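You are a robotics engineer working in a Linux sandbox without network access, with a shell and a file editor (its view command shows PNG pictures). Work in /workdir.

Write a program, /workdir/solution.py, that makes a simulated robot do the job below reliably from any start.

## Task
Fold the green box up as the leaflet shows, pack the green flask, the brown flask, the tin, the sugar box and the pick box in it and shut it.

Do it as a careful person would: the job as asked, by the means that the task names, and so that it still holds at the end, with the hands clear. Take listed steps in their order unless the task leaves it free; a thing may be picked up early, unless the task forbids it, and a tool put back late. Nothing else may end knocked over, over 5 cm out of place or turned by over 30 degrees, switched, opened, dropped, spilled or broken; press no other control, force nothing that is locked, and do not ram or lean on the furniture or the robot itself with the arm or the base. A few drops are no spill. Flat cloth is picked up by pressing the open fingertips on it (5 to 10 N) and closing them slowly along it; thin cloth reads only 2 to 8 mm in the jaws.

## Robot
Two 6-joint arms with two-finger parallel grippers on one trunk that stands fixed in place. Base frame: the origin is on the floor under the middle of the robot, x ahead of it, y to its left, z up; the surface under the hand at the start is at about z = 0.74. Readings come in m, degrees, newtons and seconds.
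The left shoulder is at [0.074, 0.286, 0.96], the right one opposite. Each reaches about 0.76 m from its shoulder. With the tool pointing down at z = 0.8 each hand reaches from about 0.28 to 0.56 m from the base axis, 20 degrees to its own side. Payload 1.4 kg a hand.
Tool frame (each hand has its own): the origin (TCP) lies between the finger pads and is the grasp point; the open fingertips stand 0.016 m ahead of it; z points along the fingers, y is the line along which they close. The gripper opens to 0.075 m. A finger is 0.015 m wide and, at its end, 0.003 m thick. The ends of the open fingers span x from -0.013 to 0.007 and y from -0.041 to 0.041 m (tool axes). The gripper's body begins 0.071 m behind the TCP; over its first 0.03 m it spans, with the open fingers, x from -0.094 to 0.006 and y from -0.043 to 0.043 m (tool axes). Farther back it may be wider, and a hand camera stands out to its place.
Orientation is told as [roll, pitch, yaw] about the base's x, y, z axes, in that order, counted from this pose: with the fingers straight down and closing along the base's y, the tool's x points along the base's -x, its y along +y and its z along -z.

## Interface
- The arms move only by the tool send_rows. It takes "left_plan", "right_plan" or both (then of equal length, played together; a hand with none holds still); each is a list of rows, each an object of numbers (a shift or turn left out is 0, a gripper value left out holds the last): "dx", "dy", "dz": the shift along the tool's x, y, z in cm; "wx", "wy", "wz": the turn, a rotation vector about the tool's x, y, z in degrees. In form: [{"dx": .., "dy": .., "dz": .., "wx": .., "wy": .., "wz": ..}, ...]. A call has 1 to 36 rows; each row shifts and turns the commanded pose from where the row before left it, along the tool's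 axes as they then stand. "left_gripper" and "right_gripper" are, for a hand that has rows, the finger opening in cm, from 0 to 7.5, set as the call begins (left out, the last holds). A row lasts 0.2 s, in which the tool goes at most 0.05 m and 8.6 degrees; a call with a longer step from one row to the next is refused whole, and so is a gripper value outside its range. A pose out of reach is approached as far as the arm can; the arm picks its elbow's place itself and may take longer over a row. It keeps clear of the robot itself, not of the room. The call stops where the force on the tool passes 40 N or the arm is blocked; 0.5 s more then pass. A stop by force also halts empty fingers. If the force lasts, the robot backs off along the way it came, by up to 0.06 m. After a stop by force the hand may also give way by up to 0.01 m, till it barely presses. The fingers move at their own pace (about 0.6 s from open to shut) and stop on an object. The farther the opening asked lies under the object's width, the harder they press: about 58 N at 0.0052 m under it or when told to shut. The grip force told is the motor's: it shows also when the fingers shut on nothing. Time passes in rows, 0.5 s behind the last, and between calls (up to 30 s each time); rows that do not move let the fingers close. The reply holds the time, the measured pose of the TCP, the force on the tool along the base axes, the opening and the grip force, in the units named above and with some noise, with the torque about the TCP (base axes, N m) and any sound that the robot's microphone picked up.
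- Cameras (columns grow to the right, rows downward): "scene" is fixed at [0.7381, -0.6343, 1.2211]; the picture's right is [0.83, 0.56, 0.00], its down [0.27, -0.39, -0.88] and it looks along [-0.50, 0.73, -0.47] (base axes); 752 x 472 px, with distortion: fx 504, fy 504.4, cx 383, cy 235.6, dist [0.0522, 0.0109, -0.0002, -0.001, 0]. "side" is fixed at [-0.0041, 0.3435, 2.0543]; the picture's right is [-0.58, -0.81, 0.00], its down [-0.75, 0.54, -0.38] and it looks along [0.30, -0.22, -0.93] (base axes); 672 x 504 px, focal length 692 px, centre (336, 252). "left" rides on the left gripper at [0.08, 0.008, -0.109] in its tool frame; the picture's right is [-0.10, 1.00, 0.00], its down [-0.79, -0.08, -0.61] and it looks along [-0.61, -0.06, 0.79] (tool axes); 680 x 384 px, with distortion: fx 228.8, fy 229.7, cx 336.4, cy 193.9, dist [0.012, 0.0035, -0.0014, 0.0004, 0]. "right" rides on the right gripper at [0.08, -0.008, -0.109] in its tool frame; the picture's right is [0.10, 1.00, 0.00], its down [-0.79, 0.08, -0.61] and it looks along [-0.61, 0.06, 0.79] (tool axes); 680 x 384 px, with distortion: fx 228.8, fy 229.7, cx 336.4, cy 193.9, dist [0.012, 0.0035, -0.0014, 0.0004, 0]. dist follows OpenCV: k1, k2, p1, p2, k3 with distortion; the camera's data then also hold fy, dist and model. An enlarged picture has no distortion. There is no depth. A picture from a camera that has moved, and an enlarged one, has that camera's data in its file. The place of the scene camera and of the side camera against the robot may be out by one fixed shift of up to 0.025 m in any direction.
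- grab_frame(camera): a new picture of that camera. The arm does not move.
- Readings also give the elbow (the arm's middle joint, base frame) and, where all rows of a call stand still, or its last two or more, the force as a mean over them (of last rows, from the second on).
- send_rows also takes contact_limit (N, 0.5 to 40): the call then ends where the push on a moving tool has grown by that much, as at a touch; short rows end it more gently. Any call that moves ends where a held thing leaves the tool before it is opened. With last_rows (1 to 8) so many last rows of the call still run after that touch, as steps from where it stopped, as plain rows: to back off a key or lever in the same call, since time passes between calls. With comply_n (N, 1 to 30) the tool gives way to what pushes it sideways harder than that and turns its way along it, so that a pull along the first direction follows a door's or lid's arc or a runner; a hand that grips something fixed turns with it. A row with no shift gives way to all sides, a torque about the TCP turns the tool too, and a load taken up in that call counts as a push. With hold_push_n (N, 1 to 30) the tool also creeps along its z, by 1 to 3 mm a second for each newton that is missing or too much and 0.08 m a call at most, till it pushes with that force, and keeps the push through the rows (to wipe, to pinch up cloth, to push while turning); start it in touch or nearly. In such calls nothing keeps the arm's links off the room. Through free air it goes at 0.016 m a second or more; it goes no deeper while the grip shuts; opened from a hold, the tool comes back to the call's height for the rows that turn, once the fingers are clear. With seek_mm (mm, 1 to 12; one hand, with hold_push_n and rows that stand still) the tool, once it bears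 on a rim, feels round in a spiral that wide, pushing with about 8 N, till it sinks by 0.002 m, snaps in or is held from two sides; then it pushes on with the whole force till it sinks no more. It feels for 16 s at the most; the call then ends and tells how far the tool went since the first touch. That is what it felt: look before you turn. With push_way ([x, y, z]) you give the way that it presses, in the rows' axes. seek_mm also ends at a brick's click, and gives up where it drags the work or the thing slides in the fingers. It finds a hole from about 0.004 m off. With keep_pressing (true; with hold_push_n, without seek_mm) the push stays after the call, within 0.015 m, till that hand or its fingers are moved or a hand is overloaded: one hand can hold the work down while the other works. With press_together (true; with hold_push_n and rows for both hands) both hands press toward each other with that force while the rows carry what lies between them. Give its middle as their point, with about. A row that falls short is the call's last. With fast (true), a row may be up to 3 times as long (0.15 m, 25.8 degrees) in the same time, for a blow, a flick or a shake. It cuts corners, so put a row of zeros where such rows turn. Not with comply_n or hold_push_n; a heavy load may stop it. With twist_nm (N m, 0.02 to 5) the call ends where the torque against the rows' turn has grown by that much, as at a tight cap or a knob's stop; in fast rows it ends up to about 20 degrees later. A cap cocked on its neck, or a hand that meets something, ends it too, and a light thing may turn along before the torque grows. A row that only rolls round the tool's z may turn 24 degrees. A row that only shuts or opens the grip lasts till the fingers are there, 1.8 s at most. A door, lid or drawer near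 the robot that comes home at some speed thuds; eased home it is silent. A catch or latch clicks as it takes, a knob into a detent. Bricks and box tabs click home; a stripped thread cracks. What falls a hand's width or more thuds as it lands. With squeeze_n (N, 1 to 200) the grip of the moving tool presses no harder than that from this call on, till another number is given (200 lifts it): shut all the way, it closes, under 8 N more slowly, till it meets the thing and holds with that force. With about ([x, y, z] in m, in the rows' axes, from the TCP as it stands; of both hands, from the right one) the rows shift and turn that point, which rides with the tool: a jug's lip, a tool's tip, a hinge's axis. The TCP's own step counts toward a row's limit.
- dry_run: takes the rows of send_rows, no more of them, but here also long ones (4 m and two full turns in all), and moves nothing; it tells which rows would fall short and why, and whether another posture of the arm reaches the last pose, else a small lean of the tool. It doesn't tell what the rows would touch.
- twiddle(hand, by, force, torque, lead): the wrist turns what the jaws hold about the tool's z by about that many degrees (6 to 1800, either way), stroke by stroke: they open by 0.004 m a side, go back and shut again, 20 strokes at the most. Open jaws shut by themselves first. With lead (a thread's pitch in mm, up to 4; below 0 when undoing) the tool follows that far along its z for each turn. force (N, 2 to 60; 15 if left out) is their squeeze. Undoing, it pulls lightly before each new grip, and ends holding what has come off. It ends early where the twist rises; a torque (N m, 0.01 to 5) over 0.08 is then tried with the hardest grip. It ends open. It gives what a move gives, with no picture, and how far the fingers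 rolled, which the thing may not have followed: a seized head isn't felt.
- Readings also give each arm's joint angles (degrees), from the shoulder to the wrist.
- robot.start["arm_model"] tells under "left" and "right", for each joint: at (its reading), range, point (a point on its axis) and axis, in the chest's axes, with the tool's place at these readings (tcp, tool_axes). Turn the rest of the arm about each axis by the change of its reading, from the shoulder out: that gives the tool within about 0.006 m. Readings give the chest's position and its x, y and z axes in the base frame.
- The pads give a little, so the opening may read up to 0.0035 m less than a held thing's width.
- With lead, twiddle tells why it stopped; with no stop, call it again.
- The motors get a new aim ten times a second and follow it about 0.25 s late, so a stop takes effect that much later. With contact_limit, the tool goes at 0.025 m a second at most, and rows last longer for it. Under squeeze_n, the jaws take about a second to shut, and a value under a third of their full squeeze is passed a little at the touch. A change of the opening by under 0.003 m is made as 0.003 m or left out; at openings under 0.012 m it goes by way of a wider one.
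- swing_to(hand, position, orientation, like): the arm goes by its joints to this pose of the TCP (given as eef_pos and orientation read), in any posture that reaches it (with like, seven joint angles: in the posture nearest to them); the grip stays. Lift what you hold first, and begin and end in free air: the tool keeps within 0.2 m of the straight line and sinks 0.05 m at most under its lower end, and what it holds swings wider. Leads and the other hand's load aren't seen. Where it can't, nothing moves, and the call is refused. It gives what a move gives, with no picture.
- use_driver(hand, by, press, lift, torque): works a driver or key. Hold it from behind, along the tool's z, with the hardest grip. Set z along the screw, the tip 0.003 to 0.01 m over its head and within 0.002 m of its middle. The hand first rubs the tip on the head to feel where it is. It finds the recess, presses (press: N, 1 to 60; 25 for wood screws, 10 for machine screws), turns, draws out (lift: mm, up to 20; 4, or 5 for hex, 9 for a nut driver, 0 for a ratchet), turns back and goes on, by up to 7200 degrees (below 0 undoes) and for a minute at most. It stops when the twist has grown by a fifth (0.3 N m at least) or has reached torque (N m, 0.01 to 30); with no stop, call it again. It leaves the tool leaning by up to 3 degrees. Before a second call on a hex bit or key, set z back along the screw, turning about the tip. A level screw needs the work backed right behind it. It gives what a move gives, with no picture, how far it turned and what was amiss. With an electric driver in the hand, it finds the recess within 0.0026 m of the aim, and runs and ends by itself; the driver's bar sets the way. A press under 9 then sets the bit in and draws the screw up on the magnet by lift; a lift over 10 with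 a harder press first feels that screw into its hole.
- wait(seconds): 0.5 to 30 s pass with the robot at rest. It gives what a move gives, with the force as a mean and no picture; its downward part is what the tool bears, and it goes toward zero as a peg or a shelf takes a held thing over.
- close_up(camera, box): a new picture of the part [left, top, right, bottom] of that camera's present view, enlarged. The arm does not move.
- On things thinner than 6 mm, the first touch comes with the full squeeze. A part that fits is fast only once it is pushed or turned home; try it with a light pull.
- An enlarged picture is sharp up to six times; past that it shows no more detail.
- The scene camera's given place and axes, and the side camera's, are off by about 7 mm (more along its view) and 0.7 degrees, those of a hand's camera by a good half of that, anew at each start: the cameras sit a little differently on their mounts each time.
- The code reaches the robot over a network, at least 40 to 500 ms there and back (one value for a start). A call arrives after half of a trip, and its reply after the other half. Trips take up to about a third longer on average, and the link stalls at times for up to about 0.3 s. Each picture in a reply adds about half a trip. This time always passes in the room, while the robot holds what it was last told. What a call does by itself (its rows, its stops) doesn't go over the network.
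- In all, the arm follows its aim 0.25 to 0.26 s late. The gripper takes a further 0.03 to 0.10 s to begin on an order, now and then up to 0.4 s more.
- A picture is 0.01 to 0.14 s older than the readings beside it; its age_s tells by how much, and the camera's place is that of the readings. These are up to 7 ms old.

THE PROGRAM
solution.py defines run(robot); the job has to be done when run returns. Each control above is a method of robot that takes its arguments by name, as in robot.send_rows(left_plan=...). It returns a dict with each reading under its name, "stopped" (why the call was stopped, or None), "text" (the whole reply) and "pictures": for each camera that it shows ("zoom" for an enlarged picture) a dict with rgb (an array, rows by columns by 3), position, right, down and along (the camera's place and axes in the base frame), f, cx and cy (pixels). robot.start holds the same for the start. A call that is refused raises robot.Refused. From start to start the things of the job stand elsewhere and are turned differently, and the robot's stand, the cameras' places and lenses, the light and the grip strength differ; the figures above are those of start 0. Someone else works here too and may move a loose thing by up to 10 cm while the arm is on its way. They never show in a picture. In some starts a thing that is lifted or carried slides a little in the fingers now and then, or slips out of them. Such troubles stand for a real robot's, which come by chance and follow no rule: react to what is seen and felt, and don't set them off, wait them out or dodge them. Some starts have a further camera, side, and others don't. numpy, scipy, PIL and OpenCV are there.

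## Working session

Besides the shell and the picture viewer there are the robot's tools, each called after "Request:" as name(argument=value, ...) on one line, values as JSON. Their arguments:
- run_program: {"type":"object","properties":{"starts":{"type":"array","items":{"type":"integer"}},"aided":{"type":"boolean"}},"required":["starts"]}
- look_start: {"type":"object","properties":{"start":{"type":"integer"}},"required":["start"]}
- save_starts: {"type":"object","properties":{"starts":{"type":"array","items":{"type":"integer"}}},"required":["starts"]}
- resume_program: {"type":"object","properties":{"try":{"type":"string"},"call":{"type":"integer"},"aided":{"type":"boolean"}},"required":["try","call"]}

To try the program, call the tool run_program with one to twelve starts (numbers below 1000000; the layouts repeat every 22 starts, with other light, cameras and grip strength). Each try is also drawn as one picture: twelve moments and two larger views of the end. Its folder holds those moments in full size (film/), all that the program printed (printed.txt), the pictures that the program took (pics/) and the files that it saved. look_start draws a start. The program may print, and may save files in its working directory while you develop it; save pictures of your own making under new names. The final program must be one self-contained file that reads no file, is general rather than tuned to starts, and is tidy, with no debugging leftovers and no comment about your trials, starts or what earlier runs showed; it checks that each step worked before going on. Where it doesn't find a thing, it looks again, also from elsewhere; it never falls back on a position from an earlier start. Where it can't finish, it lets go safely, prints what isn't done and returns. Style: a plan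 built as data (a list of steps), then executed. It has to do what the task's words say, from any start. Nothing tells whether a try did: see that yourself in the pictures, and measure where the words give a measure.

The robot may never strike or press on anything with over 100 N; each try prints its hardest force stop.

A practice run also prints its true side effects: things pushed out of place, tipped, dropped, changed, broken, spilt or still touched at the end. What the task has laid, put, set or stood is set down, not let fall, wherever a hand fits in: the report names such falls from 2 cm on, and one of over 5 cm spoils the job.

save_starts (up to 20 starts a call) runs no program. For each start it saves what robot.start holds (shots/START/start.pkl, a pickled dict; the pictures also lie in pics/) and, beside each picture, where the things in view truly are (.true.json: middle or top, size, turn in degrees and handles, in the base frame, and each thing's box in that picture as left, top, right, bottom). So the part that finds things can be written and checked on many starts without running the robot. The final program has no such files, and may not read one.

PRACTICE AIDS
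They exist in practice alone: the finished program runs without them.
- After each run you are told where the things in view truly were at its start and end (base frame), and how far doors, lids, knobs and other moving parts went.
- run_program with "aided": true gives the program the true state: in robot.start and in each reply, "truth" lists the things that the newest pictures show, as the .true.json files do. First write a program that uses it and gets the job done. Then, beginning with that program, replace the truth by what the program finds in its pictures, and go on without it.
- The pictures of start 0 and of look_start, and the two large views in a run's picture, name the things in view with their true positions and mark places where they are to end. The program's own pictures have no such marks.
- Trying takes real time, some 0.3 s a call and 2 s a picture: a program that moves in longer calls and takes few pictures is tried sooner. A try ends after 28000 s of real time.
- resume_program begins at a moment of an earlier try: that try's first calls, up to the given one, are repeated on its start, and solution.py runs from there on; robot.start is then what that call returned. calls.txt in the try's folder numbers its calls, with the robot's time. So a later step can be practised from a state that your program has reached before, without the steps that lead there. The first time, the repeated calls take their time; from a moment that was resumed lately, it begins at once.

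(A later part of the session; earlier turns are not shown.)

```bash
cd /workdir && ls runs | tail -5 && cat dev/mk.sh && wc -l src/* solution.py && tail -30 solution.py
```

```text
109_start1019
109_start1021
110_start1016
111_start1016
112_start1021
#!/bin/bash
# mk.sh final | mk.sh [LAST] [RUNPREFIX FIRST] [extra.py]
cd /workdir; cat src/*.py > solution.py
[ "$1" = final ] && exit
cat dev/rig.py >> solution.py
if [ -n "$2" ]; then echo "RESUME, FIRST, LAST = '$2*/ck_$3.pkl', 0, ${1:-None}" >> solution.py; grep " CK $3\$" runs/$2*/trace.txt | sed 's#runs/##; s#/trace.txt##; s# mark CK.*##' | tr '\n' ' '; else echo "RESUME, FIRST, LAST = None, 0, ${1:-None}" >> solution.py; fi
[ -n "$4" ] && cat $4 >> solution.py
python -m py_compile solution.py
   246 src/a_geometry.py
   132 src/b_box.py
   243 src/c_seeing.py
   148 src/d_goods.py
   154 src/e_hands.py
   228 src/f_bench.py
   345 src/g_folding.py
   310 src/h_packing.py
    71 src/i_plan.py
  1967 solution.py
  3844 total
        return ok
    def learn(s, h, T):
        n = len(s.arm[h].seen); super().learn(h, T); A = s.arm[h]
        s.say("LEARN", h, "fail" if len(A.seen) == n else "%.1fmm %.1fdeg" % tuple(np.multiply(apart(s.last_sight.C, A.seen[-1][2]), (1000, 1))))
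    def mark(s, name):
        d = {k: v for k, v in s.__dict__.items() if k not in ("robot", "reply", "shots", "out", "last_sight")}; d["arm"] = {h: a.__dict__ for h, a in s.arm.items()}; d["calls"] = s.robot.n; d["reply"] = {k: v for k, v in s.reply.items() if k != "pictures"}
        pickle.dump(d, open("ck_%s.pkl" % name, "wb")); s.say("CK", name)
    def restore(s, path):
        d = pickle.load(open(path, "rb"))
        for h, a in d.pop("arm").items(): s.arm[h].__dict__.update(a)
        s.robot.n = d.pop("calls"); s.__dict__.update(d); s.robot.start = {**s.robot.start, "pictures": dict.fromkeys(("scene", "left", "right"))}
def run(robot):
    global RESUME, FIRST, DROPS
    if robot.start["time_s"] < 1 and RESUME: RESUME, FIRST, DROPS = None, 0, {}
    g = Rig(robot); t0 = time.time(); notes = []
    try:
        if RESUME:
            import glob
            def off(p): r = pickle.load(open(p, "rb"))["reply"]; return abs(r["time_s"] - robot.start["time_s"]) * .001 + sum(np.abs(np.subtract(r[k], robot.start[k])).sum() for k in ("left_eef_pos", "right_eef_pos"))
            p = min(glob.glob("/workdir/runs/" + RESUME), key=off); FIRST = int(p.split("ck_")[-1][:-4]); print("from", p[14:], "%.4f" % off(p)); g.restore(p)
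        for i, step in list(enumerate(PLAN))[FIRST:LAST]:
            g.say("STEP", i, step.what); ok = g.carry_out(step._replace(tries=step.tries - 1))
            if i == 0 and g.tB is not None: g.off = g.B @ inv(g.tB); g.say("ARMS", *[np.round(a.x[:9], 1) for a in g.arm.values()], np.round(g.room, 3))
            notes += ["%s=%.0f" % (short(n), g.tA.get(n, -99)) for n in step.least]
            if not ok: print("GAVE UP at", i); break
            g.mark(i + 1)
        if LAST is None or LAST >= len(PLAN): g.back_off()
    except Exception as e: print("CRASH", repr(e), [(t.name, t.lineno) for t in traceback.extract_tb(e.__traceback__)][-4:])
    print(*notes, "calls", g.robot.n, "sim %.0f real %.0f" % (g.reply["time_s"], time.time() - t0)); pickle.dump(g.shots, open("shots.pkl", "wb"))
RESUME, FIRST, LAST = '109*/ck_13.pkl', 0, 16
```

```bash
cd /workdir && cat src/g_folding*
```

```text
# ---------------------------------------------------------------- folding

# How a panel is folded: the box's station and the view that shows the fold; the hand, its place along the crease
# and its attitude; where and how the other hand braces; the angle to bend it to at first and at most,
# and the force that this takes; and the angle that it should spring back to.
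Fold = namedtuple("Fold", "station view hand along attitude brace peak most need rest")
FOLDS = {
    "far": Fold("far", "walls", "left", -.02, (270,), ((-.03, -.19), (330, -7, -14)), 147, 151, 3.5, 87),
    "near": Fold("near", "walls", "left", -.02, (270,), ((0, -.19), (180, -21, -21)), 147, 151, 3.5, 87),
    "top": Fold("middle", "whole", "left", -.025, (180,), LID_BRACE, 136, 150, 3.5, 72),
    "front": Fold("middle", "whole", "left", -.02, (180,), LID_BRACE, 92, 92, 3.5, 90),
    "far wing": Fold("far", "wings", "left", -.215, (270,), ((-.07, -.31), (330, -10, -15)), 149, 158, 5, 90),
    "near wing": Fold("near", "wings", "left", -.228, (255,), ((.07, -.31), (225, -15, -25)), 149, 158, 5, 90),
    "flap": Fold("middle", "flap", "right", -.02, (180, -15, -10), ((0, 0), (180, 0, 5)), 116, 130, 5, 66)}
LENGTHS = {"top": .0572, "front": .057}       # with what hangs on them
LOCKED = {"far": 89, "near": 89, "far front ear": 90, "near front ear": 90, "front": 90, "top": 85, "inner": 94}
HEM = np.array([-.015, .0785, .055])          # where the fingers take the double wall, and its height
LIFTED = 8                                    # the angle from which a finger gets behind a panel
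EARS_STOP = 138                               # where a side's ears meet the flat walls


class Folder(Bench):
    """Folds the blank. The card springs back, so each crease is bent past its angle and held there."""

    def crease(self, name, along, **angles):
        crease = Crease(frames(np.eye(4), {**self.angles, **angles}), name, along)
        crease.length = LENGTHS.get(name, crease.length)
        return crease

    def greatest(self, at, angles):
        """The first of the angles at which the left hand reaches the pose, else the last."""
        return next((a for a in angles if self.arm["left"].joints_for(self.B @ at(a))[1] > 1), angles[-1])

    def pinch(self, name, slide=.008):
        """Takes the flat panel between its edge and its crease and rolls it up a little."""
        fold = FOLDS[name]
        crease, R = self.crease(name, fold.along), attitude(fold.attitude[0])
        side, width = np.sign(R[:, 1] @ crease.flat), crease.length + .009
        press = -20 * UP - (7 if "right" in self.braced else 4.5) * crease.flat

        def bearing(inner):
            return 0, -side * inner * width / 2, TIP[2]

        def outside(gap, z=0):
            tip = crease.at + crease.flat * (crease.length + gap) + UP * (z - THICK / 2)
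            return tip_pose(rot(crease.axis, -6) @ R, tip, side * width / 2)

        def rolled(angle, z=0):
            tip = crease.at - crease.flat * .009 + UP * (z + THICK / 2)
            return tip_pose(rot(crease.axis, angle) @ R, tip, -side * width / 2)

        def rolling(angle, rest=0):
            return Way(rolled(angle), press, rest=rest, at=bearing(np.interp(angle, (-4, -1), (.4, 1))))

        self.approach("left", outside(slide, .02), width)
        peak = self.greatest(lambda angle: rolled(angle, .01), range(42, 27, -2))
        self.work("left", Way(outside(slide), speed=.03), Way(force=-4 * UP, at=bearing(-1)),
                  Way(outside(-.001), -4 * (UP + crease.flat), .03, rest=1, at=bearing(-1)))
        self.work("left", Way(rolled(-4), press, at=bearing(.4)))
        self.work("left", Way(force=press, rest=3, at=bearing(.4)), width=crease.length - .006, squeeze_n=11)
        self.work("left", *map(rolling, range(-3, 5)))
        self.work("left", *map(rolling, (6, 9, *np.linspace(12, peak, 10))), rolling(peak, 8),
                  Way(force=press / 3, at=bearing(1)), width=crease.length - .02, squeeze_n=13)
        self.work("left", Way(at=bearing(1)), Way(rolled(peak, .01)), Way(rolled(peak / 2, .03)), Way(rolled(0, .04)),
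                  width=.075, squeeze_n=200)
        self.angles[name] = 12

    def lift_edge(self, name, slide=.008):
        """Pinches a panel up until a finger can get behind it."""
        fold = FOLDS[name]
        self.station(fold.station)
        for _ in range(3):
            if self.angles[name] >= LIFTED:
                return
            self.brace("right", *fold.brace) if fold.hand == "left" else self.park("right")
            self.angles[name] = 0
            self.pinch(name, slide)
            self.survey(fold.view, name)
            if self.angles[name] < LIFTED and fold.station == "near":      # the outer finger may have missed the table
                self.leeway += .012
                self.station("near")
        if self.angles[name] < LIFTED:
            raise Trouble(f"the {name} panel slips from the fingers")

    def sweep(self, name, peak, stay=False):
        """Pushes a raised panel round its crease with the inside of one finger; tells how far it was bent."""
        fold = FOLDS[name]
        h, crease, R = fold.hand, self.crease(name, fold.along), attitude(*fold.attitude)
        start, need, length = self.angles[name], fold.need, crease.length
        finger = 0, np.sign(R[:, 1] @ crease.flat) * .0375, TIP[2]
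        clear, first_depth = (.015, .004) if stay else (.009, min(.013, length * np.sin(np.radians(start))))

        def at(angle, gap=0):
            if angle < 89:
                depth = np.interp(angle, (50, 89), (first_depth, .013)) if stay else first_depth
                tip = crease.at + crease.out(angle) * length + crease.flat * (gap + .001) - UP * depth
            else:
                tip = crease.at + crease.out(angle) * (length - .012) - crease.inward(angle) * (THICK / 2 + gap)
            return tip_pose(R, tip, finger[1])

        def pushing(angle, speed=.05):
            force = crease.inward(angle) * need * min(1, .2 + (angle - start) / 50)
            return Way(at(angle), force - crease.out(angle) * np.interp(angle, (45, 80), (3.5, 2 * stay)), speed, at=finger)

        def reached():
            tip = apply(inv(self.B) @ self.now(h), finger) - crease.at
            return np.degrees(np.arctan2(tip @ UP, tip @ crease.flat) + THICK / 2 / (length - .012))

        self.approach(h, shifted(at(start, clear), .015 * UP), .075)
        ways, last, end = [Way(at(start, clear), speed=.04), pushing(start, .03)], start, min(peak, 100)
        wall = name in ("far", "near")
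        for _ in range(3 if wall else 9):      # the aim keeps a little ahead, or the finger would slide toward the crease
            self.work(h, *ways, *map(pushing, np.linspace(last, end, int(abs(end - last) / 15) + 2)[1:]))
            ways, last, need = [], end, np.clip(self.B[:3, :3] @ crease.inward(end) @ self.felt(h), 1, 8)
            if stay or reached() > peak - 2:
                break
            end = min(end + 20, peak, EARS_STOP) if wall else np.clip(reached() + 20, last, peak)
        if stay:
            return reached()
        for force in (8, 16, 21, 25, 28, 31, 33) if wall else ():
            self.work(h, Way(at(peak), crease.inward(163) * force, .03, rest=3, at=finger),
                      Way(at(peak - 3), crease.inward(163) * 8, .03, rest=1, at=finger))
            if reached() > peak - 2:
                break
        self.dwell(8)
        peak = reached()
        back = [Way(at(a, .002), crease.inward(a) * need * (a - 90) / (last - 90), .06, at=finger)
                for a in np.linspace(last, 90, 4)[1:]]
        self.work(h, *back, Way(at(90, .015)), Way(shifted(at(90, .015), .04 * UP)))
        self.angles[name] = SET * peak
        return peak

    def fold(self, name):
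        """Folds a panel up, and bends it farther as long as it springs back too much."""
        fold = FOLDS[name]
        other, peak = "right" if fold.hand == "left" else "left", fold.peak
        for _ in range(3):
            if self.angles[name] > fold.rest - 4:
                break
            self.lift_edge(name)
            self.brace(other, *fold.brace)
            reached = self.sweep(name, peak)
            if other == "left":
                self.park("right")
            self.survey(fold.view, name)
            if self.angles[name] > fold.rest - 20:
                peak = np.clip(reached + (fold.rest - self.angles[name]) / SET, fold.peak - 10, fold.most)

    def turn_ear(self, name, peak=150):
        """Takes an ear between the fingers and turns it in about its crease."""
        side = name.split()[0]
        s = 1 if side == "far" else -1
        crease, start = self.crease(name, s * .1424, **{side: 90}), self.angles[name]

        def at(angle, z=0):
            tip = crease.at + crease.out(angle) * (.039 + s * .003) + UP * z
            return tip_pose(tool(-UP, s * crease.out(max(angle, 0))), tip)

        self.approach("left", at(start, .03), .035)
        self.work("left", Way(at(start), speed=.05))
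        self.work("left", Way(), width=.004)
        self.work("left", *(Way(at(angle)) for angle in np.linspace(start, peak, 12)[1:]))
        self.dwell(5)
        self.work("left", *(Way(at(angle)) for angle in np.linspace(peak, 86, 6)[1:]))
        self.work("left", Way(), Way(at(86, .04)), width=.016)
        self.angles[name] = SET * peak

    def press_ear(self, name, peak=161):
        """Presses a turned ear on toward its side wall with the shut fingers."""
        side = name.split()[0]
        s = 1 if side == "far" else -1
        crease, start = self.crease(name, s * .1454, **{side: 89}), min(self.angles[name], 83)

        def at(angle, gap=0, z=0, push=0):
            tip = crease.at + crease.out(angle) * (.034 + s * .004) - crease.inward(angle) * (.008 + gap) + UP * z
            return Way(tip_pose(tool(-UP, s * crease.out(angle)), tip), crease.inward(angle) * push)

        self.approach("left", at(start, .009, .025).pose, 0)
        self.work("left", at(start, .009), at(start),
                  *(at(a, push=np.interp(a, (start, peak), (.5, 1.5))) for a in np.linspace(start, peak, 8)[1:]))
        self.dwell(5)
        self.work("left", *map(at, np.linspace(peak, 85, 5)[1:]), at(85, .005), at(85, .005, .035))
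        self.angles[name] = SET * peak

    def square_ear(self, name):
        """Turns an ear in, or presses it on if it has been turned before."""
        self.station("middle")
        self.brace("right", *LID_BRACE)
        (self.turn_ear if self.angles[name] < 65 else self.press_ear)(name)
        self.survey("walls", name, name.split()[0])

    def fold_ear(self, name):
        """Turns an ear in until it stays nearly square."""
        for _ in range(3):
            if self.angles[name] < 78:
                self.square_ear(name)

    def crease_top(self, lean=32):
        """Slides a finger under the inner wall, clamps it with the strip and rolls both round the wall's top crease."""
        root = PANELS["top"].at + (-.025, 0, 0)

        def under(away, width, z=0, push=0, down=0, rest=0, lean=lean):
            T = tip_pose(rot((1, 0, 0), -lean) @ attitude(180), root + (0, away, z), width / 2)
            return Way(T, np.array([0, -push, -down]), .04, rest=rest, at=(0, width / 2, TIP[2]))

        def rolled(angle, down=8, width=.003, z=0, away=.002, rest=0):
            T = tip_pose(rot((1, 0, 0), angle) @ attitude(180), root + (0, away, THICK / 2 + z), -width / 2)
            return Way(T, -down * UP, .03, rest=rest, at=(0, -width / 2, TIP[2]))

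        def fingertip():
            return apply(inv(self.B) @ self.now("left"), (0, self.width("left") / 2, TIP[2])) - root

        self.lift_edge("top")
        if self.arm["left"].joints_for(self.B @ under(.019, .03, .032).pose)[1] < 0:
            self.station("far", yaw=7)
        self.brace("right", *LID_BRACE)
        first = self.greatest(lambda angle: under(.066, .03, .02, lean=angle + 2).pose, range(lean, 15, -2))
        entry = under(.066, .03, .02, lean=first)
        self.approach("left", entry.pose, .03)
        self.work("left", under(.066, .03, .001, lean=first), under(.049, .03, 0, 2, 3, lean=first))
        for push in (3, 4.5, 6):      # the edge clings to the pad until it has been carried up steeply
            self.work("left", under(.042, .03, .02, push, lean=first), under(.033, .03, .029, push, lean=first),
                      under(.019, .03, .032, push, rest=1), under(.014, .03, .004, push, 1, 1))
            if fingertip()[1] < .02:
                self.work("left", under(.026, .03, .008, rest=1), under(.015, .03, .002, .5, 2, 1))
                break
        for push in (1, 3, 5, 7, 9):
            if fingertip()[1] < .028:
                self.work("left", under(.008, .014, .002, push, 2, 2), width=.014)
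            if fingertip()[1] < .0095 + .0003 * push:
                self.work("left", rolled(-lean, rest=5), width=0, squeeze_n=45)
                break
        if not .0008 < self.width("left") < .0105 or fingertip()[2] > .005:
            self.work("left", Way(rest=3), entry, width=.03, squeeze_n=200)
            raise Trouble("the fingers do not get hold of the strip")
        self.work("left", *map(rolled, np.linspace(-lean, 28, 16)[1:]))
        self.dwell(6)
        self.work("left", rolled(14, 2), rolled(0, 0, .024, .004), width=.024, squeeze_n=200)
        self.work("left", Way(rest=1), rolled(0, 0, .024, .075, .02)._replace(speed=.08))
        self.angles.update(top=55, inner=10)
        self.survey("whole", "top")

    def roll_front(self):
        """Raises the front wall and rolls the inner wall over the ears, till the fingers stand astride both."""
        def at(roll, width, z, push=0, down=0, finger=1):
            T = tip_pose(rot((1, 0, 0), -roll) @ attitude(180), (HEM[0], .0832, z), width / 2)
            return Way(T, np.array([0, -push, -down]), .04, at=(0, finger * width / 2, TIP[2]))

        self.lift_edge("front", max(.02, .008 + LENGTHS["top"] * np.cos(np.radians(self.angles["top"] - 12))))
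        self.brace("right", *LID_BRACE)
        self.sweep("front", 92, stay=True)
        roll = self.greatest(lambda angle: at(angle, .038, .044).pose, range(45, 34, -2))
        self.work("left", at(roll, .075, .046, 6.5, 2.5), at(roll, .075, .046, 6.5, 2.5))
        high = apply(self.now("left"), (0, .0375, TIP[2]))[2] > FLOOR + .0515
        for width in (.062, .05, .038):
            self.work("left", at(roll, width, .046, 6, 2), width=width)
            if high or self.width("left") > width + .003 or self.reply["left_gripper_force"] > 9:
                self.work("left", at(roll, .075, .046, 4), Way(shifted(at(25, .075, .046).pose, (0, .04, .01))), width=.075)
                raise Trouble("the finger has ridden up the wall" if high else "the inner wall is caught between the fingers")
        ways = at(20, .038, .044, 4, 2), at(0, .038, .042, 1, 4), at(0, .038, .032, 0, 4)
        for z in (.016, .002):
            self.work("left", *ways, at(0, .038, z, 0, 4, -1))
            ways = ()
            if apply(self.now("left"), TIP)[2] > FLOOR + z + .016:
                raise Trouble("the inner wall does not go down")
        for width in (.03, .022):
            self.work("left", at(0, width, .002, 0, 1, -1), width=width)

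    def lock_front(self):
        """Squeezes the double wall shut, draws its tabs into their slots and presses them home from above."""
        def astride(lean=0, z=.003, down=1, rest=0):
            T = hinged((1, 0, 0), lean, HEM / (1, 1, 2)) @ tip_pose(attitude(180), (*HEM[:2], z))
            return Way(T, -down * UP, .06, rest=rest)

        if self.angles["front"] < 80:
            self.roll_front()
        else:
            self.brace("right", *LID_BRACE)
            self.approach("left", astride(z=.075).pose, .03)
            self.work("left", astride())
        for squeeze in (25, 45):
            self.work("left", astride(rest=7), width=0, squeeze_n=squeeze)
            if self.width("left") < .012:
                break
        else:
            raise Trouble("the double wall does not shut")
        self.work("left", *(astride(lean, down=10, rest=1) for lean in (0, 4, 8, 11)))
        self.work("left", Way(force=-4 * UP, rest=1), astride(4), astride(z=.075), width=.03, squeeze_n=200)
        self.angles.update(LOCKED)
        self.survey("whole", "front")
        if self.angles["front"] < 80:
            self.angles.update(top=65, inner=45)
            raise Trouble("the front wall has sprung open")
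        T = tip_pose(attitude(90), HEM + (.015, -.002, .002))
        self.approach("left", shifted(T, .018 * UP), .075)
        self.work("left", Way(T, speed=.03), Way(force=-11 * UP, rest=1), Way(force=-21 * UP, rest=3), Way(),
                  Way(shifted(T, .025 * UP)))
        if not self.clicks:
            raise Trouble("the tabs have not clicked home")
        self.angles.update(LOCKED)
        self.locked = True

    def fold_back(self, peak=72):
        """Tips the tray by its front wall over toward the lid, which stays on the table."""
        def tipped(B, angle):
            return B @ planar(0, .0011 * angle, 0) @ hinged((1, 0, 0), angle, PANELS["back"].at) @ FRONT_GRIP

        self.station("middle")
        self.park("right")
        self.grip_wall()
        self.go({"left": [Way(tipped(self.B, angle), -2 * UP) for angle in (10, 20, 30, 45, 60, peak)]})
        self.dwell(6)
        to = planar(self.B[0, 3], .31, FLOOR)
        self.go({"left": [Way(tipped(blend(to, self.B, a / peak), a)) for a in np.linspace(peak, 0, 6)[1:]]})
        self.B, self.angles["back"] = to, 26
        self.release_wall()
        self.survey("whole", "back")

    @staticmethod
    def behind_lid(back, lid, radius=.133, gap=0):
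        """The right hand's pose with its shut fingers behind the lid, at a distance from the lid's crease."""
        def out(angle):
            return np.array([0, -np.cos(np.radians(angle)), np.sin(np.radians(angle))])

        edge, slope = PANELS["back"].at + .053 * out(back) + .1529 * out(back + lid), max(back + lid, 60)
        tip = edge - (.1529 - radius) * out(slope) + (.0045 + gap) * out(slope - 90)
        return tip_pose(attitude(180, -25, -47), tip + (-.03, 0, 0))

    def raise_lid(self, peak=25):
        """Holds the tray and pushes the back wall upright and the lid a little over."""
        back, lid = self.angles["back"], self.angles["lid"]
        self.grip_wall()
        self.carry_wall(planar(self.B[0, 3], .3, FLOOR))
        self.travel("right", self.B @ self.behind_lid(back, lid, gap=.025), 0)
        self.work("right", *(Way(self.behind_lid(a, lid), speed=.08) for a in np.linspace(back, 90, 6)),
                  *(Way(self.behind_lid(90, a), speed=.08) for a in np.linspace(lid, peak, 3)[1:]))
        self.dwell(6)
        self.work("right", *(Way(self.behind_lid(a, peak * (a - 45) / 45)) for a in np.linspace(90, 45, 5)[1:]),
                  Way(self.behind_lid(45, 0, gap=.03)))
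        self.angles.update(back=43, lid=7)
        self.park("right")
        self.release_wall()
        self.survey("whole", "back", "lid")
```

Request:
resume_program(try="109_start1021", call=289, aided=true)

```text
start 1021: the program ran to its end; ended at 1166 s after 131 calls; force stops 0; side effects: none; picture: runs/113_start1021/film.png
truly, at the start (base frame, m): green box middle [0.418, 0.164, 0.741], turned 170.0 degrees; green flask middle [0.414, -0.409, 0.758], turned 8.0 degrees; green box inside top [0.417, 0.162, 0.743], turned 170.0 degrees; brown flask middle [0.426, -0.484, 0.758], turned 8.0 degrees; tin middle [0.351, -0.281, 0.757], turned 8.0 degrees; sugar box middle [0.44, -0.267, 0.758], turned 8.0 degrees; pick box middle [0.405, -0.34, 0.757], turned 8.0 degrees; green box right lid wing middle [0.261, -0.027, 0.741], turned to 0.0 degrees (shut 90.0, open 0.0); green box right back ear middle [0.269, 0.08, 0.741], turned to 0.0 degrees (shut 90.0, open 0.0); kit goods board middle [0.411, -0.378, 0.744], turned 8.0 degrees; green box lid middle [0.382, -0.044, 0.741], turned to 0.0 degrees (shut 90.0, open 0.0); green box back wall middle [0.4, 0.057, 0.741], turned to -0.0 degrees (shut 90.0, open 0.0); green box lid flap middle [0.366, -0.141, 0.741], turned to 0.0 degrees (shut 90.0, open 0.0); green box right side middle [0.286, 0.186, 0.741], turned to 0.0 degrees (shut 90.0, open 0.0); green box left lid wing middle [0.502, -0.068, 0.741], turned to 0.0 degrees (shut 90.0, open 0.0); green box left back ear middle [0.531, 0.036, 0.741], turned to 0.0 degrees (shut 90.0, open 0.0)
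truly, at the end (base frame, m): green box middle [0.409, 0.353, 0.742], turned 177.0 degrees; green flask middle [0.414, -0.409, 0.758], turned 8.0 degrees; green box inside top [0.409, 0.351, 0.743], turned 177.0 degrees; brown flask middle [0.426, -0.484, 0.758], turned 8.0 degrees; tin middle [0.351, -0.281, 0.757], turned 8.0 degrees; sugar box middle [0.44, -0.267, 0.758], turned 8.0 degrees; pick box middle [0.405, -0.34, 0.757], turned 8.0 degrees; green box lid middle [0.399, 0.142, 0.741], turned to -0.0 degrees (shut 90.0, open 0.0); green box lid flap middle [0.396, 0.058, 0.762], turned to 70.3 degrees (shut 90.0, open 0.0); green box right lid wing middle [0.299, 0.143, 0.762], turned to 95.8 degrees (shut 90.0, open 0.0); green box left lid wing middle [0.5, 0.134, 0.762], turned to 91.9 degrees (shut 90.0, open 0.0); green box back wall middle [0.404, 0.244, 0.742], turned to -0.0 degrees (shut 90.0, open 0.0); green box right back ear middle [0.328, 0.28, 0.768], turned to 94.2 degrees (shut 90.0, open 0.0); green box left back ear middle [0.483, 0.274, 0.768], turned to 95.6 degrees (shut 90.0, open 0.0); kit goods board middle [0.411, -0.378, 0.744], turned 8.0 degrees; green box right side middle [0.303, 0.358, 0.768], turned to 89.5 degrees (shut 90.0, open 0.0)
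truly, parts that move: green box right lid wing turns from 90 (shut) to 0 (open) degrees: 0 at the start, 0 to 160.9 on the way, 95.8 at the end; green box right back ear turns from 90 (shut) to 0 (open) degrees: 0 at the start, 0 to 94.7 on the way, 94.2 at the end; green box lid turns from 90 (shut) to 0 (open) degrees: 0 at the start, -0.4 to 0.1 on the way, -0 at the end; green box back wall turns from 90 (shut) to 0 (open) degrees: -0 at the start, -0.1 to 0.1 on the way, -0 at the end; green box lid flap turns from 90 (shut) to 0 (open) degrees: 0 at the start, -0.1 to 119.8 on the way, 70.3 at the end; green box right side turns from 90 (shut) to 0 (open) degrees: 0 at the start, 0 to 89.5 on the way, 89.5 at the end; green box left lid wing turns from 90 (shut) to 0 (open) degrees: 0 at the start, 0 to 153.9 on the way, 91.9 at the end; green box left back ear turns from 90 (shut) to 0 (open) degrees: 0 at the start, 0 to 96 on the way, 95.6 at the end
from 109_start1021/ck_13.pkl 0.0013
FW=92 NW=96 flap=70 calls 420 sim 1165 real 442
```

```bash
cd /workdir && export OMP_NUM_THREADS=1 && grep -E 'sweep|survey LOOK' runs/113_start1021/trace.txt | cut -c1-200; dev/mk.sh && python dev/mock.py 5 | tail -5; dev/mk.sh final && python -m py_compile solution.py && cp solution.py /tmp/final_114.py && rm -rf /tmp/src_114 && cp -r src /tmp/src_114 && wc -l solution.py
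```

```text
299 survey LOOK n322 s0.96 c0.95 k1 B 401 348 -0 box -2 -2 1  
315 survey LOOK n164 s0.93 c0.96 k2 FW:23~3.1/23 B 397 348 1 box 2 -2 0  
319 sweep L 96 -211 33 e -1 4 0 F -5 -1 -0 w75/0 box -4 -1 1 FW=92  
320 sweep L 95 -211 32 e 9 4 4 F -5 -1 -3 w75/0 box -4 -1 1 FW=95  
321 sweep L 93 -212 31 e 9 3 3 F -5 -0 -2 w75/0 box -4 -1 1 FW=99  
322 sweep L 91 -212 30 e 9 3 3 F -5 -0 -3 w75/0 box -4 -1 1 FW=102  
323 sweep L 89 -212 29 e 8 3 3 F -5 -0 -2 w75/0 box -4 -1 1 FW=107  
324 sweep L 89 -212 28 e 10 3 4 F -4 -0 -3 w75/0 box -4 -1 1   
325 sweep L 89 -212 28 e 10 3 4 F -5 -0 -2 w75/0 box -4 -1 1   
326 sweep L 89 -212 28 e 11 3 4 F -4 -0 -2 w75/0 box -4 -1 1   
327 sweep L 89 -212 28 e 11 3 4 F -4 -0 -2 w75/0 box -4 -1 1   
328 sweep L 89 -212 28 e 11 3 4 F -4 -0 -2 w75/0 box -4 -1 1   
329 sweep L 87 -213 79 e 7 2 6 F -1 -0 1 w75/0 box -5 -1 1 FW=63  
331 survey LOOK n161 s0.93 c0.95 k2 FW:64~1.3/63 B 394 350 1 box 1 -3 -1  
337 sweep L 95 -214 29 e -2 1 -3 F -5 0 1 w75/0 box 1 -3 0 FW=103  
338 sweep L 92 -213 28 e 8 2 0 F -4 -0 -3 w75/0 box 1 -3 1 FW=110  
339 sweep L 88 -214 27 e 8 1 1 F -4 -1 -5 w75/0 box 1 -3 1 FW=118  
340 sweep L 81 -213 22 e 3 2 -1 F -5 -0 -5 w75/0 box 1 -3 1 FW=138  
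341 sweep L 79 -213 18 e 4 2 0 F -4 -1 -7 w75/0 box 1 -3 1 FW=147  
342 sweep L 77 -213 17 e 3 2 -2 F -5 -0 -6 w75/0 box 1 -3 1 FW=151  
343 sweep L 76 -213 16 e 2 2 -2 F -5 -0 -5 w75/0 box -0 -3 1 FW=154  
344 sweep L 87 -213 80 e 6 2 7 F -1 -1 -1 w75/0 box -0 -2 1 FW=92  
346 survey LOOK n160 s0.92 c0.95 k2 FW:92~1.0/92 B 393 350 1 box 1 -2 0  
359 survey LOOK n325 s0.96 c0.95 k1 B 449 352 0 box -1 -2 1  
373 survey LOOK n152 s0.91 c0.95 k2 NW:21~3.7/20 B 449 353 0 box 1 -2 -1  
379 sweep L -91 -220 36 e 7 8 3 F 4 -2 -4 w75/0 box 14 1 -2 NW=101  
380 sweep L -79 -220 28 e 3 8 2 F 3 -2 -4 w75/0 box 14 1 -2 NW=127  
381 sweep L -68 -221 15 e 6 7 -3 F 2 -1 -2 w75/0 box 14 1 -2 NW=159  
382 sweep L -68 -221 14 e 7 7 -4 F 1 -1 -2 w75/0 box 14 1 -2 NW=161  
383 sweep L -76 -233 77 e 7 4 4 F -1 -1 -1 w75/0 box 14 1 -2 NW=96  
385 survey LOOK n152 s0.92 c0.94 k2 NW:96~1.1/96 B 462 356 -2 box 2 -2 -0  
395 survey LOOK n362 s0.95 c0.93 k1 B 419 349 -0 box -1 -2 1  
407 survey LOOK n94 s0.99 c0.96 k2 flap:19~4.8/21 B 418 353 -0 box -1 1 -0  
414 sweep R -24 -281 34 e -4 3 2 F 1 5 -3 w75/0 box 1 -2 -0 flap=96  
415 sweep R -25 -269 31 e -5 6 1 F 0 5 -3 w75/0 box 1 -2 -0 flap=118  
416 sweep R -25 -268 30 e -5 7 0 F 0 5 -3 w75/0 box 1 -2 -0 flap=120  
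417 sweep R -18 -265 83 e 3 2 4 F 0 1 -3 w75/0 box 1 -2 -0 flap=70  
420 survey LOOK n95 s0.98 c0.95 k2 flap:71~1.9/70 B 417 352 -0 box 0 2 -0  
5 calls 428 | rows | 4190 | (np.float64(0.247), 'left', ['lift_edge', 'pinch']) | (1, 'right', 'J4', 'station', 'park') | cpu 24
1877 solution.py
```

```bash
cd /workdir && cat src/f_bench* src/i_plan*
```

```text
# ---------------------------------------------------------------- finding and shifting the box

FLOOR = TABLE + THICK / 2
PARKING = {"left": tip_pose(attitude(200), (.3, .47, .94)), "right": tip_pose(attitude(180), (.33, -.3, .95))}
VIEWS = {"whole": tip_pose(attitude(180), (-.07, -.03, .21)), "walls": tip_pose(attitude(90), (0, .03, .21)),
         "wings": tip_pose(attitude(90, 0, 10), (0, -.1, .2)), "flap": tip_pose(attitude(90, 0, 15), (0, -.2, .2))}
# Views to calibrate from: the fingertips' place in the box's frame, and the hand's spin, sideways lean and outward tilt.
FIRST_LESSONS = {"left": [(-.06, .05, .12, 0, 0, 15), (0, -.05, .1, 60, 0, 10)]}
LESSONS = {"left": [(-.06, .05, .12, 0, 0, 15), (.1, -.02, .1, 85, 0, 10), (-.1, -.05, .1, 85, 0, 10),
                    (0, -.1, .1, -75, 20, 10), (.1, -.2, .1, 0, -25, 35), (0, .03, .2, -90, 0, 0)],
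           "right": [(-.08, -.3, .14, 0, 0, 25), (-.03, -.25, .1, 70, 0, 30), (0, -.2, .1, -70, 15, 35),
                     (0, -.15, .1, 0, -20, 45)]}
FRONT_GRIP = tip_pose(attitude(180, -15), (0, .0783, .026))
NEAR_GRIP = tip_pose(attitude(270), (-.1064, -.03, .028))
LID_BRACE = (-.02, -.26), (180, -10, -15)
LIDS = (45, 20), (51, 50), (89, 91)      # the angles of the back wall and the lid: open, sprung back and shut
BODY = .234       # the least x that a hand may be sent to


class Bench(Hands):
    """Knows where the box stands and how it is folded, and shifts it to where the hands reach it well."""

    def __init__(self, robot):
        super().__init__(robot)
        self.B, self.angles, self.locked = None, dict(FLAT), False
        self.room, self.leeway, self.braced, self.packed = None, 0, {}, {}

    def sight(self, camera):
        picture = self.robot.grab_frame(camera=camera)["pictures"][camera]
        C = self.now(camera) @ self.arm[camera].mount() if camera in HANDS else camera_pose(picture)
        hiding = [apply(self.now(h), piece) for h in HANDS for piece in hand_hulls(self.width(h))]
        if self.carried:
            h, name, X = self.carried
            hiding.append(apply(self.now(h) @ X, GOODS[name].hull))
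        return Sight(picture, C, hiding)

    def clearance(self):
        """The height at which a hand passes over the box."""
        F = frames(np.eye(4), self.angles)
        return .03 + max(.02, *(apply(F[name], panel.outline)[:, 2].max() for name, panel in PANELS.items()))

    def placed(self, ways):
        return [way._replace(pose=None if way.pose is None else self.B @ way.pose, force=self.B[:3, :3] @ way.force)
                for way in ways]

    def work(self, h, *ways, width=None, **options):
        """Moves a hand along ways that are given in the box's frame."""
        self.go({h: self.placed(ways)}, None if width is None else {h: width}, **options)

    def travel(self, h, T, width=None, height=None):
        """Brings a hand over the box to a pose; the opening changes only once the fingers are clear."""
        self.braced.pop(h, None)
        height = height or self.clearance()
        ways = self.over(h, T, height)
        if width is None:
            return self.go({h: ways})
        if abs(width - self.width(h)) > .003 and apply(self.goal(h), TIP)[2] < TABLE + height - .02:
            self.go({h: ways[:2]})
            ways = ways[2:]
        self.go({h: ways}, {h: width}, squeeze_n=200)

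    def park(self, h):
        if apart(self.goal(h), PARKING[h])[0] > .02:
            self.travel(h, self.eased(h, PARKING[h]), height=self.B is None and .1)

    def look(self, h, changed=(), search=False):
        """Takes the box's place and the changed folds from a hand's picture; tells whether it shows the box so."""
        whole = self.sight(h)
        spread = {name: 15 if name in changed else 3 if abs(angle) > 5 else 1 for name, angle in self.angles.items()}

        def fitted(place, angles):
            sight = whole.without([apply(place @ X, GOODS[name].hull) for name, X in self.packed.items()])
            fit = sight.fit(sight.C, place, angles, spread)
            yield fit
            if changed:
                yield sight.fit(sight.C, fit.place, sight.refold(fit.camera, fit.place, fit.angles, changed), spread, (5, 3, 3))

        guesses = [self.angles] + [{**self.angles, "back": back, "lid": lid} for back, lid in LIDS if "lid" in changed]
        fits = [fit for angles in guesses for fit in fitted(self.B, angles)]
        if search and max(fits, key=lambda f: f.merit).share < .7:
            fits += [fit for angles in guesses for place in whole.search(self.B, angles)[:4] for fit in fitted(place, angles)]
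        fit = max(fits, key=lambda f: (f.angles["back"] + f.angles["lid"] < 186, f.merit))
        shown = {name: fit.angles[name] for name in changed if fit.doubt[name] < 6 and -9 < fit.angles[name] < 112}
        if not fit.sound or "lid" in changed and "lid" not in shown:
            return False
        self.B = fit.place
        self.angles.update(shown)
        return True

    def survey(self, view="whole", *changed):
        """Looks the box over with the left hand, from elsewhere too if need be."""
        for view in (view, "walls" if view == "whole" else "whole"):
            self.travel("left", self.eased("left", self.B @ VIEWS[view]), 0)
            if self.look("left", changed, search=True):
                return
        raise Trouble("the box is not to be seen")

    def approach(self, h, T, width=None, height=None):
        """Brings a hand to a pose in the box's frame, and sees from there that the box has not been moved."""
        before = self.B
        self.travel(h, self.B @ T, width, height)
        if not self.look(h) or apart(before, self.B)[0] > .02:
            self.park(h)
            self.survey()
            if apart(before, self.B)[0] > .02:
                raise Trouble("the box has been moved")
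            self.park("left")
            self.travel(h, self.B @ T, width)
        self.work(h, Way(T, speed=.03))
        self.settle(h)

    def brace(self, h, at, lean):
        """Holds the card down on the table with shut fingers."""
        if self.braced.get(h) != (at, lean):
            T = self.eased(h, self.B @ tip_pose(attitude(*lean), (*at, THICK / 2)))
            self.travel(h, shifted(T, .012 * UP), 0)
            self.go({h: [Way(T, speed=.03), Way(force=-20 * UP, rest=1)]})
            self.braced[h] = at, lean

    def find_flat(self):
        """Finds the flat blank roughly, with whichever camera shows it."""
        for camera in ("scene", "left", "side", "right"):
            if camera in self.robot.start["pictures"]:
                sight = self.sight(camera)
                seen_from = find_blank(sight)
                if seen_from is not None:
                    B = sight.C @ inv(seen_from)
                    return planar(B[0, 3], B[1, 3], FLOOR, yaw_of(B))
        raise Trouble("the blank is not to be seen")

    def learn(self, h, T):
        self.travel(h, self.eased(h, T), 0, .09)
        sight = self.sight(h)
        seen_from = find_blank(sight, self.B)
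        if seen_from is None and not self.arm[h].seen:
            seen_from = find_blank(sight)
        if seen_from is not None:
            if h == "left" and not self.arm[h].seen:
                self.B = shifted(self.B, (sight.C - self.B @ seen_from)[:3, 3] * [1, 1, 0])
            self.arm[h].learn(self.joints(h), self.B @ seen_from)

    def calibrate(self, lessons):
        """Learns where the hands truly are from their views of the flat blank."""
        self.arm["left"].seen = []
        self.learn("left", self.B @ VIEWS["whole"])
        for h, views in lessons.items():
            for *place, spin, lean, tilt in views:
                tip = apply(self.B, place)
                out = unit((tip - foot(h)) * [1, 1, 0])
                self.learn(h, tip_pose(rot(np.cross(out, UP), tilt) @ rot(out, lean) @ rot(UP, spin) @ tool(-UP, -out), tip))
            if len(self.arm[h].seen) < min(len(views), 4):
                raise Trouble(f"the {h} hand's camera does not show the blank")
            if "right" in lessons:
                self.park(h)
        before = self.B
        self.survey()
        if apart(before, self.B)[0] > .006:
            raise Trouble("the blank has been moved")

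    def set_up(self):
        """Finds the blank, draws it in front of the left arm and calibrates both arms on it."""
        self.arm = {h: Arm(h) for h in HANDS}
        self.B = self.find_flat()
        self.calibrate(FIRST_LESSONS)
        if self.room is None:
            near = min(apply(self.B, panel.outline)[:, 0].min() for panel in PANELS.values())
            self.room = near, self.B[0, 3] + .215
        self.station("far")
        self.calibrate(LESSONS)

    def station(self, side, y=.35, yaw=0):
        """Shifts the box so that the left hand can work on its far side, its near side or its middle."""
        arm, (table_edge, leaflet) = self.arm["left"], self.room
        far = min(foot("left")[0] + arm.x[6] / 1000 + .513, leaflet) - .16
        q = arm.joints_for(tip_pose(rot((0, 1, 0), -4) @ attitude(270), (.28, y, TABLE)))[0]
        sent = self.command("left", q, np.r_[5, 0, -20, TIP])[0, 3]
        near = max(.28 + BODY - sent + .128, table_edge + .18) + min(self.leeway, .036)
        least, walled = max(.37, table_edge + .1), self.angles["near"] > 70
        low, high = {"far": (min(least, far - .03), far), "near": (near, max(near + .03, .45)),
                     "middle": (min(least, far - .01), far + .02)}[side]
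        for _ in range(8):
            askew = (yaw_of(self.B) - yaw + 180) % 360 - 180
            if low <= self.B[0, 3] <= high and abs(self.B[1, 3] - y) < .018 and abs(askew) <= (3 if walled else 14):
                return
            if abs(askew) > 14 and not walled and abs(self.B[1, 3] - y) < .05:
                self.brace("right", *LID_BRACE)
                self.drag(self.B @ hinged(UP, -np.clip(askew, -18, 18), np.array([*LID_BRACE[0], 0])))
                self.park("right")
            else:
                self.park("right")
                to = planar(np.clip(self.B[0, 3], low + .015, high - .015), y, FLOOR, yaw)
                (self.slide if walled else self.drag)(to)
            self.survey()
        raise Trouble("the box does not come to its place")

    def drag(self, to):
        """Draws the blank over the table with the fingertips pressed on its base."""
        T, down = tip_pose(attitude(180), (0, 0, THICK / 2)), -20 * UP
        self.approach("left", shifted(T, .02 * UP), .075)
        pull = down + 10 * unit((to - self.B)[:3, 3])
        self.work("left", Way(T, speed=.03), Way(force=down, rest=1))
        self.go({"left": [Way(force=pull), Way(to @ T, pull, .06, rest=1), Way(force=down), Way(),
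                          Way(shifted(to @ T, .03 * UP))]})
        self.B = blend(self.B, to, .9)

    def grip_wall(self, grip=FRONT_GRIP):
        self.approach("left", shifted(grip, .045 * UP), .035 if self.locked else .045)
        self.work("left", Way(grip, speed=.05))
        self.work("left", Way(rest=5), width=0, squeeze_n=30)
        if self.width("left") > .016 or self.locked and self.width("left") < .004:
            raise Trouble("the wall is not between the fingers")

    def carry_wall(self, to, grip=FRONT_GRIP):
        shares = np.linspace(0, 1, int(apart(self.B, to)[1] / 15) + 2)[1:]
        self.go({"left": [Way(blend(self.B, to, t) @ grip, -2 * UP, .06) for t in shares] + [Way(force=-2 * UP)]})
        self.B = to

    def release_wall(self, grip=FRONT_GRIP):
        self.work("left", Way(rest=2), Way(shifted(grip, .06 * UP)), width=.035, squeeze_n=200)

    def slide(self, to):
        """Slides the box over the table by a wall that stands."""
        grip = FRONT_GRIP if self.locked else NEAR_GRIP
        self.grip_wall(grip)
        self.carry_wall(to, grip)
        self.release_wall(grip)


# ---------------------------------------------------------------- the plan

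# A step names its action, the view in which it is checked, the least angles that its folds must show there,
# and how often it may be begun.
Step = namedtuple("Step", "what action arguments view least tries", defaults=((), "whole", {}, 6))
EARS = ("far front ear", "near front ear", "near back ear", "far back ear")
PLAN = [
    Step("find the blank and calibrate the arms", Packer.set_up),
    *(Step(f"fold the {side} side up", Packer.fold, (side,), "walls", {side: 74}) for side in ("far", "near")),
    Step("lift the edge of the inner wall", Packer.lift_edge, ("top",), "whole", {"top": LIFTED}),
    *(Step(f"turn the {ear} in", Packer.fold_ear, (ear,), "walls", {ear: 74}) for ear in EARS),
    Step("crease the top of the front wall", Packer.crease_top, (), "whole", {"top": 38}),
    Step("bend the inner wall over", Packer.fold, ("top",), "whole", {"top": 55}),
    Step("roll the front wall in and lock it", Packer.lock_front, (), "whole", {"front": 80}),
    *(Step(f"press the {ear} square", Packer.square_ear, (ear,), "walls", {ear: 78}) for ear in EARS[2:]),
    *(Step(f"fold the {wing} in", Packer.fold, (wing,), "wings", {wing: 82}) for wing in ("far wing", "near wing")),
    Step("fold the flap in", Packer.fold, ("flap",), "flap", {"flap": 55}),
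    Step("fold the back wall up", Packer.fold_back, (), "whole", {"back": 15}),
    Step("raise the lid", Packer.raise_lid, (), "whole", {"back": 33, "lid": -9}),
    *(Step(f"pack the {name}", Packer.pack, (name,), "walls", tries=9) for name in GOODS),
    Step("see that all the goods lie in the box", Packer.check_goods, (), "walls"),
    Step("shut the lid", Packer.shut_lid, (), "whole", {"back": 82, "lid": 84})]


class Job(Packer):
    """Carries out steps, beginning each anew when it goes wrong."""

    def back_off(self):
        """Lays down what is carried, stops pressing, lets go and takes the hands away, upward first."""
        self.braced = {}
        try:
            if self.carried and self.holds():
                self.hand_over()
        except (Trouble, self.robot.Refused) as trouble:
            print(f"Laying down: {trouble}")
        if self.carried:
            self.let_go()
        for h in HANDS:
            try:
                self.go({h: [Way(self.now(h))]})
                clear = self.eased(h, shifted(self.goal(h), .05 * UP * (self.goal(h)[2, 3] < TABLE + .15)))
                self.go({h: [Way(rest=2), Way(clear, speed=.06)]}, {h: self.width(h) + .02}, squeeze_n=200)
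                self.park(h)
                self.anchor(h)
            except (Trouble, self.robot.Refused) as trouble:
                print(f"Backing off: {trouble}")

    def carry_out(self, step):
        for attempt in range(step.tries):
            try:
                if attempt:
                    self.back_off()
                    if step is not PLAN[0]:
                        self.survey(step.view, *step.least)
                step.action(self, *step.arguments)
                if all(self.angles[name] >= least for name, least in step.least.items()):
                    return True
                raise Trouble("the fold does not stay")
            except (Trouble, self.robot.Refused) as trouble:
                print(f"Trying to {step.what}: {trouble}")
                self.leeway += .012 * ("body" in str(trouble))
        return False


def run(robot):
    job = Job(robot)
    for i, step in enumerate(PLAN):
        if not job.carry_out(step):
            print("Not done: " + "; ".join(step.what for step in PLAN[i:]))
            break
    job.back_off()
```

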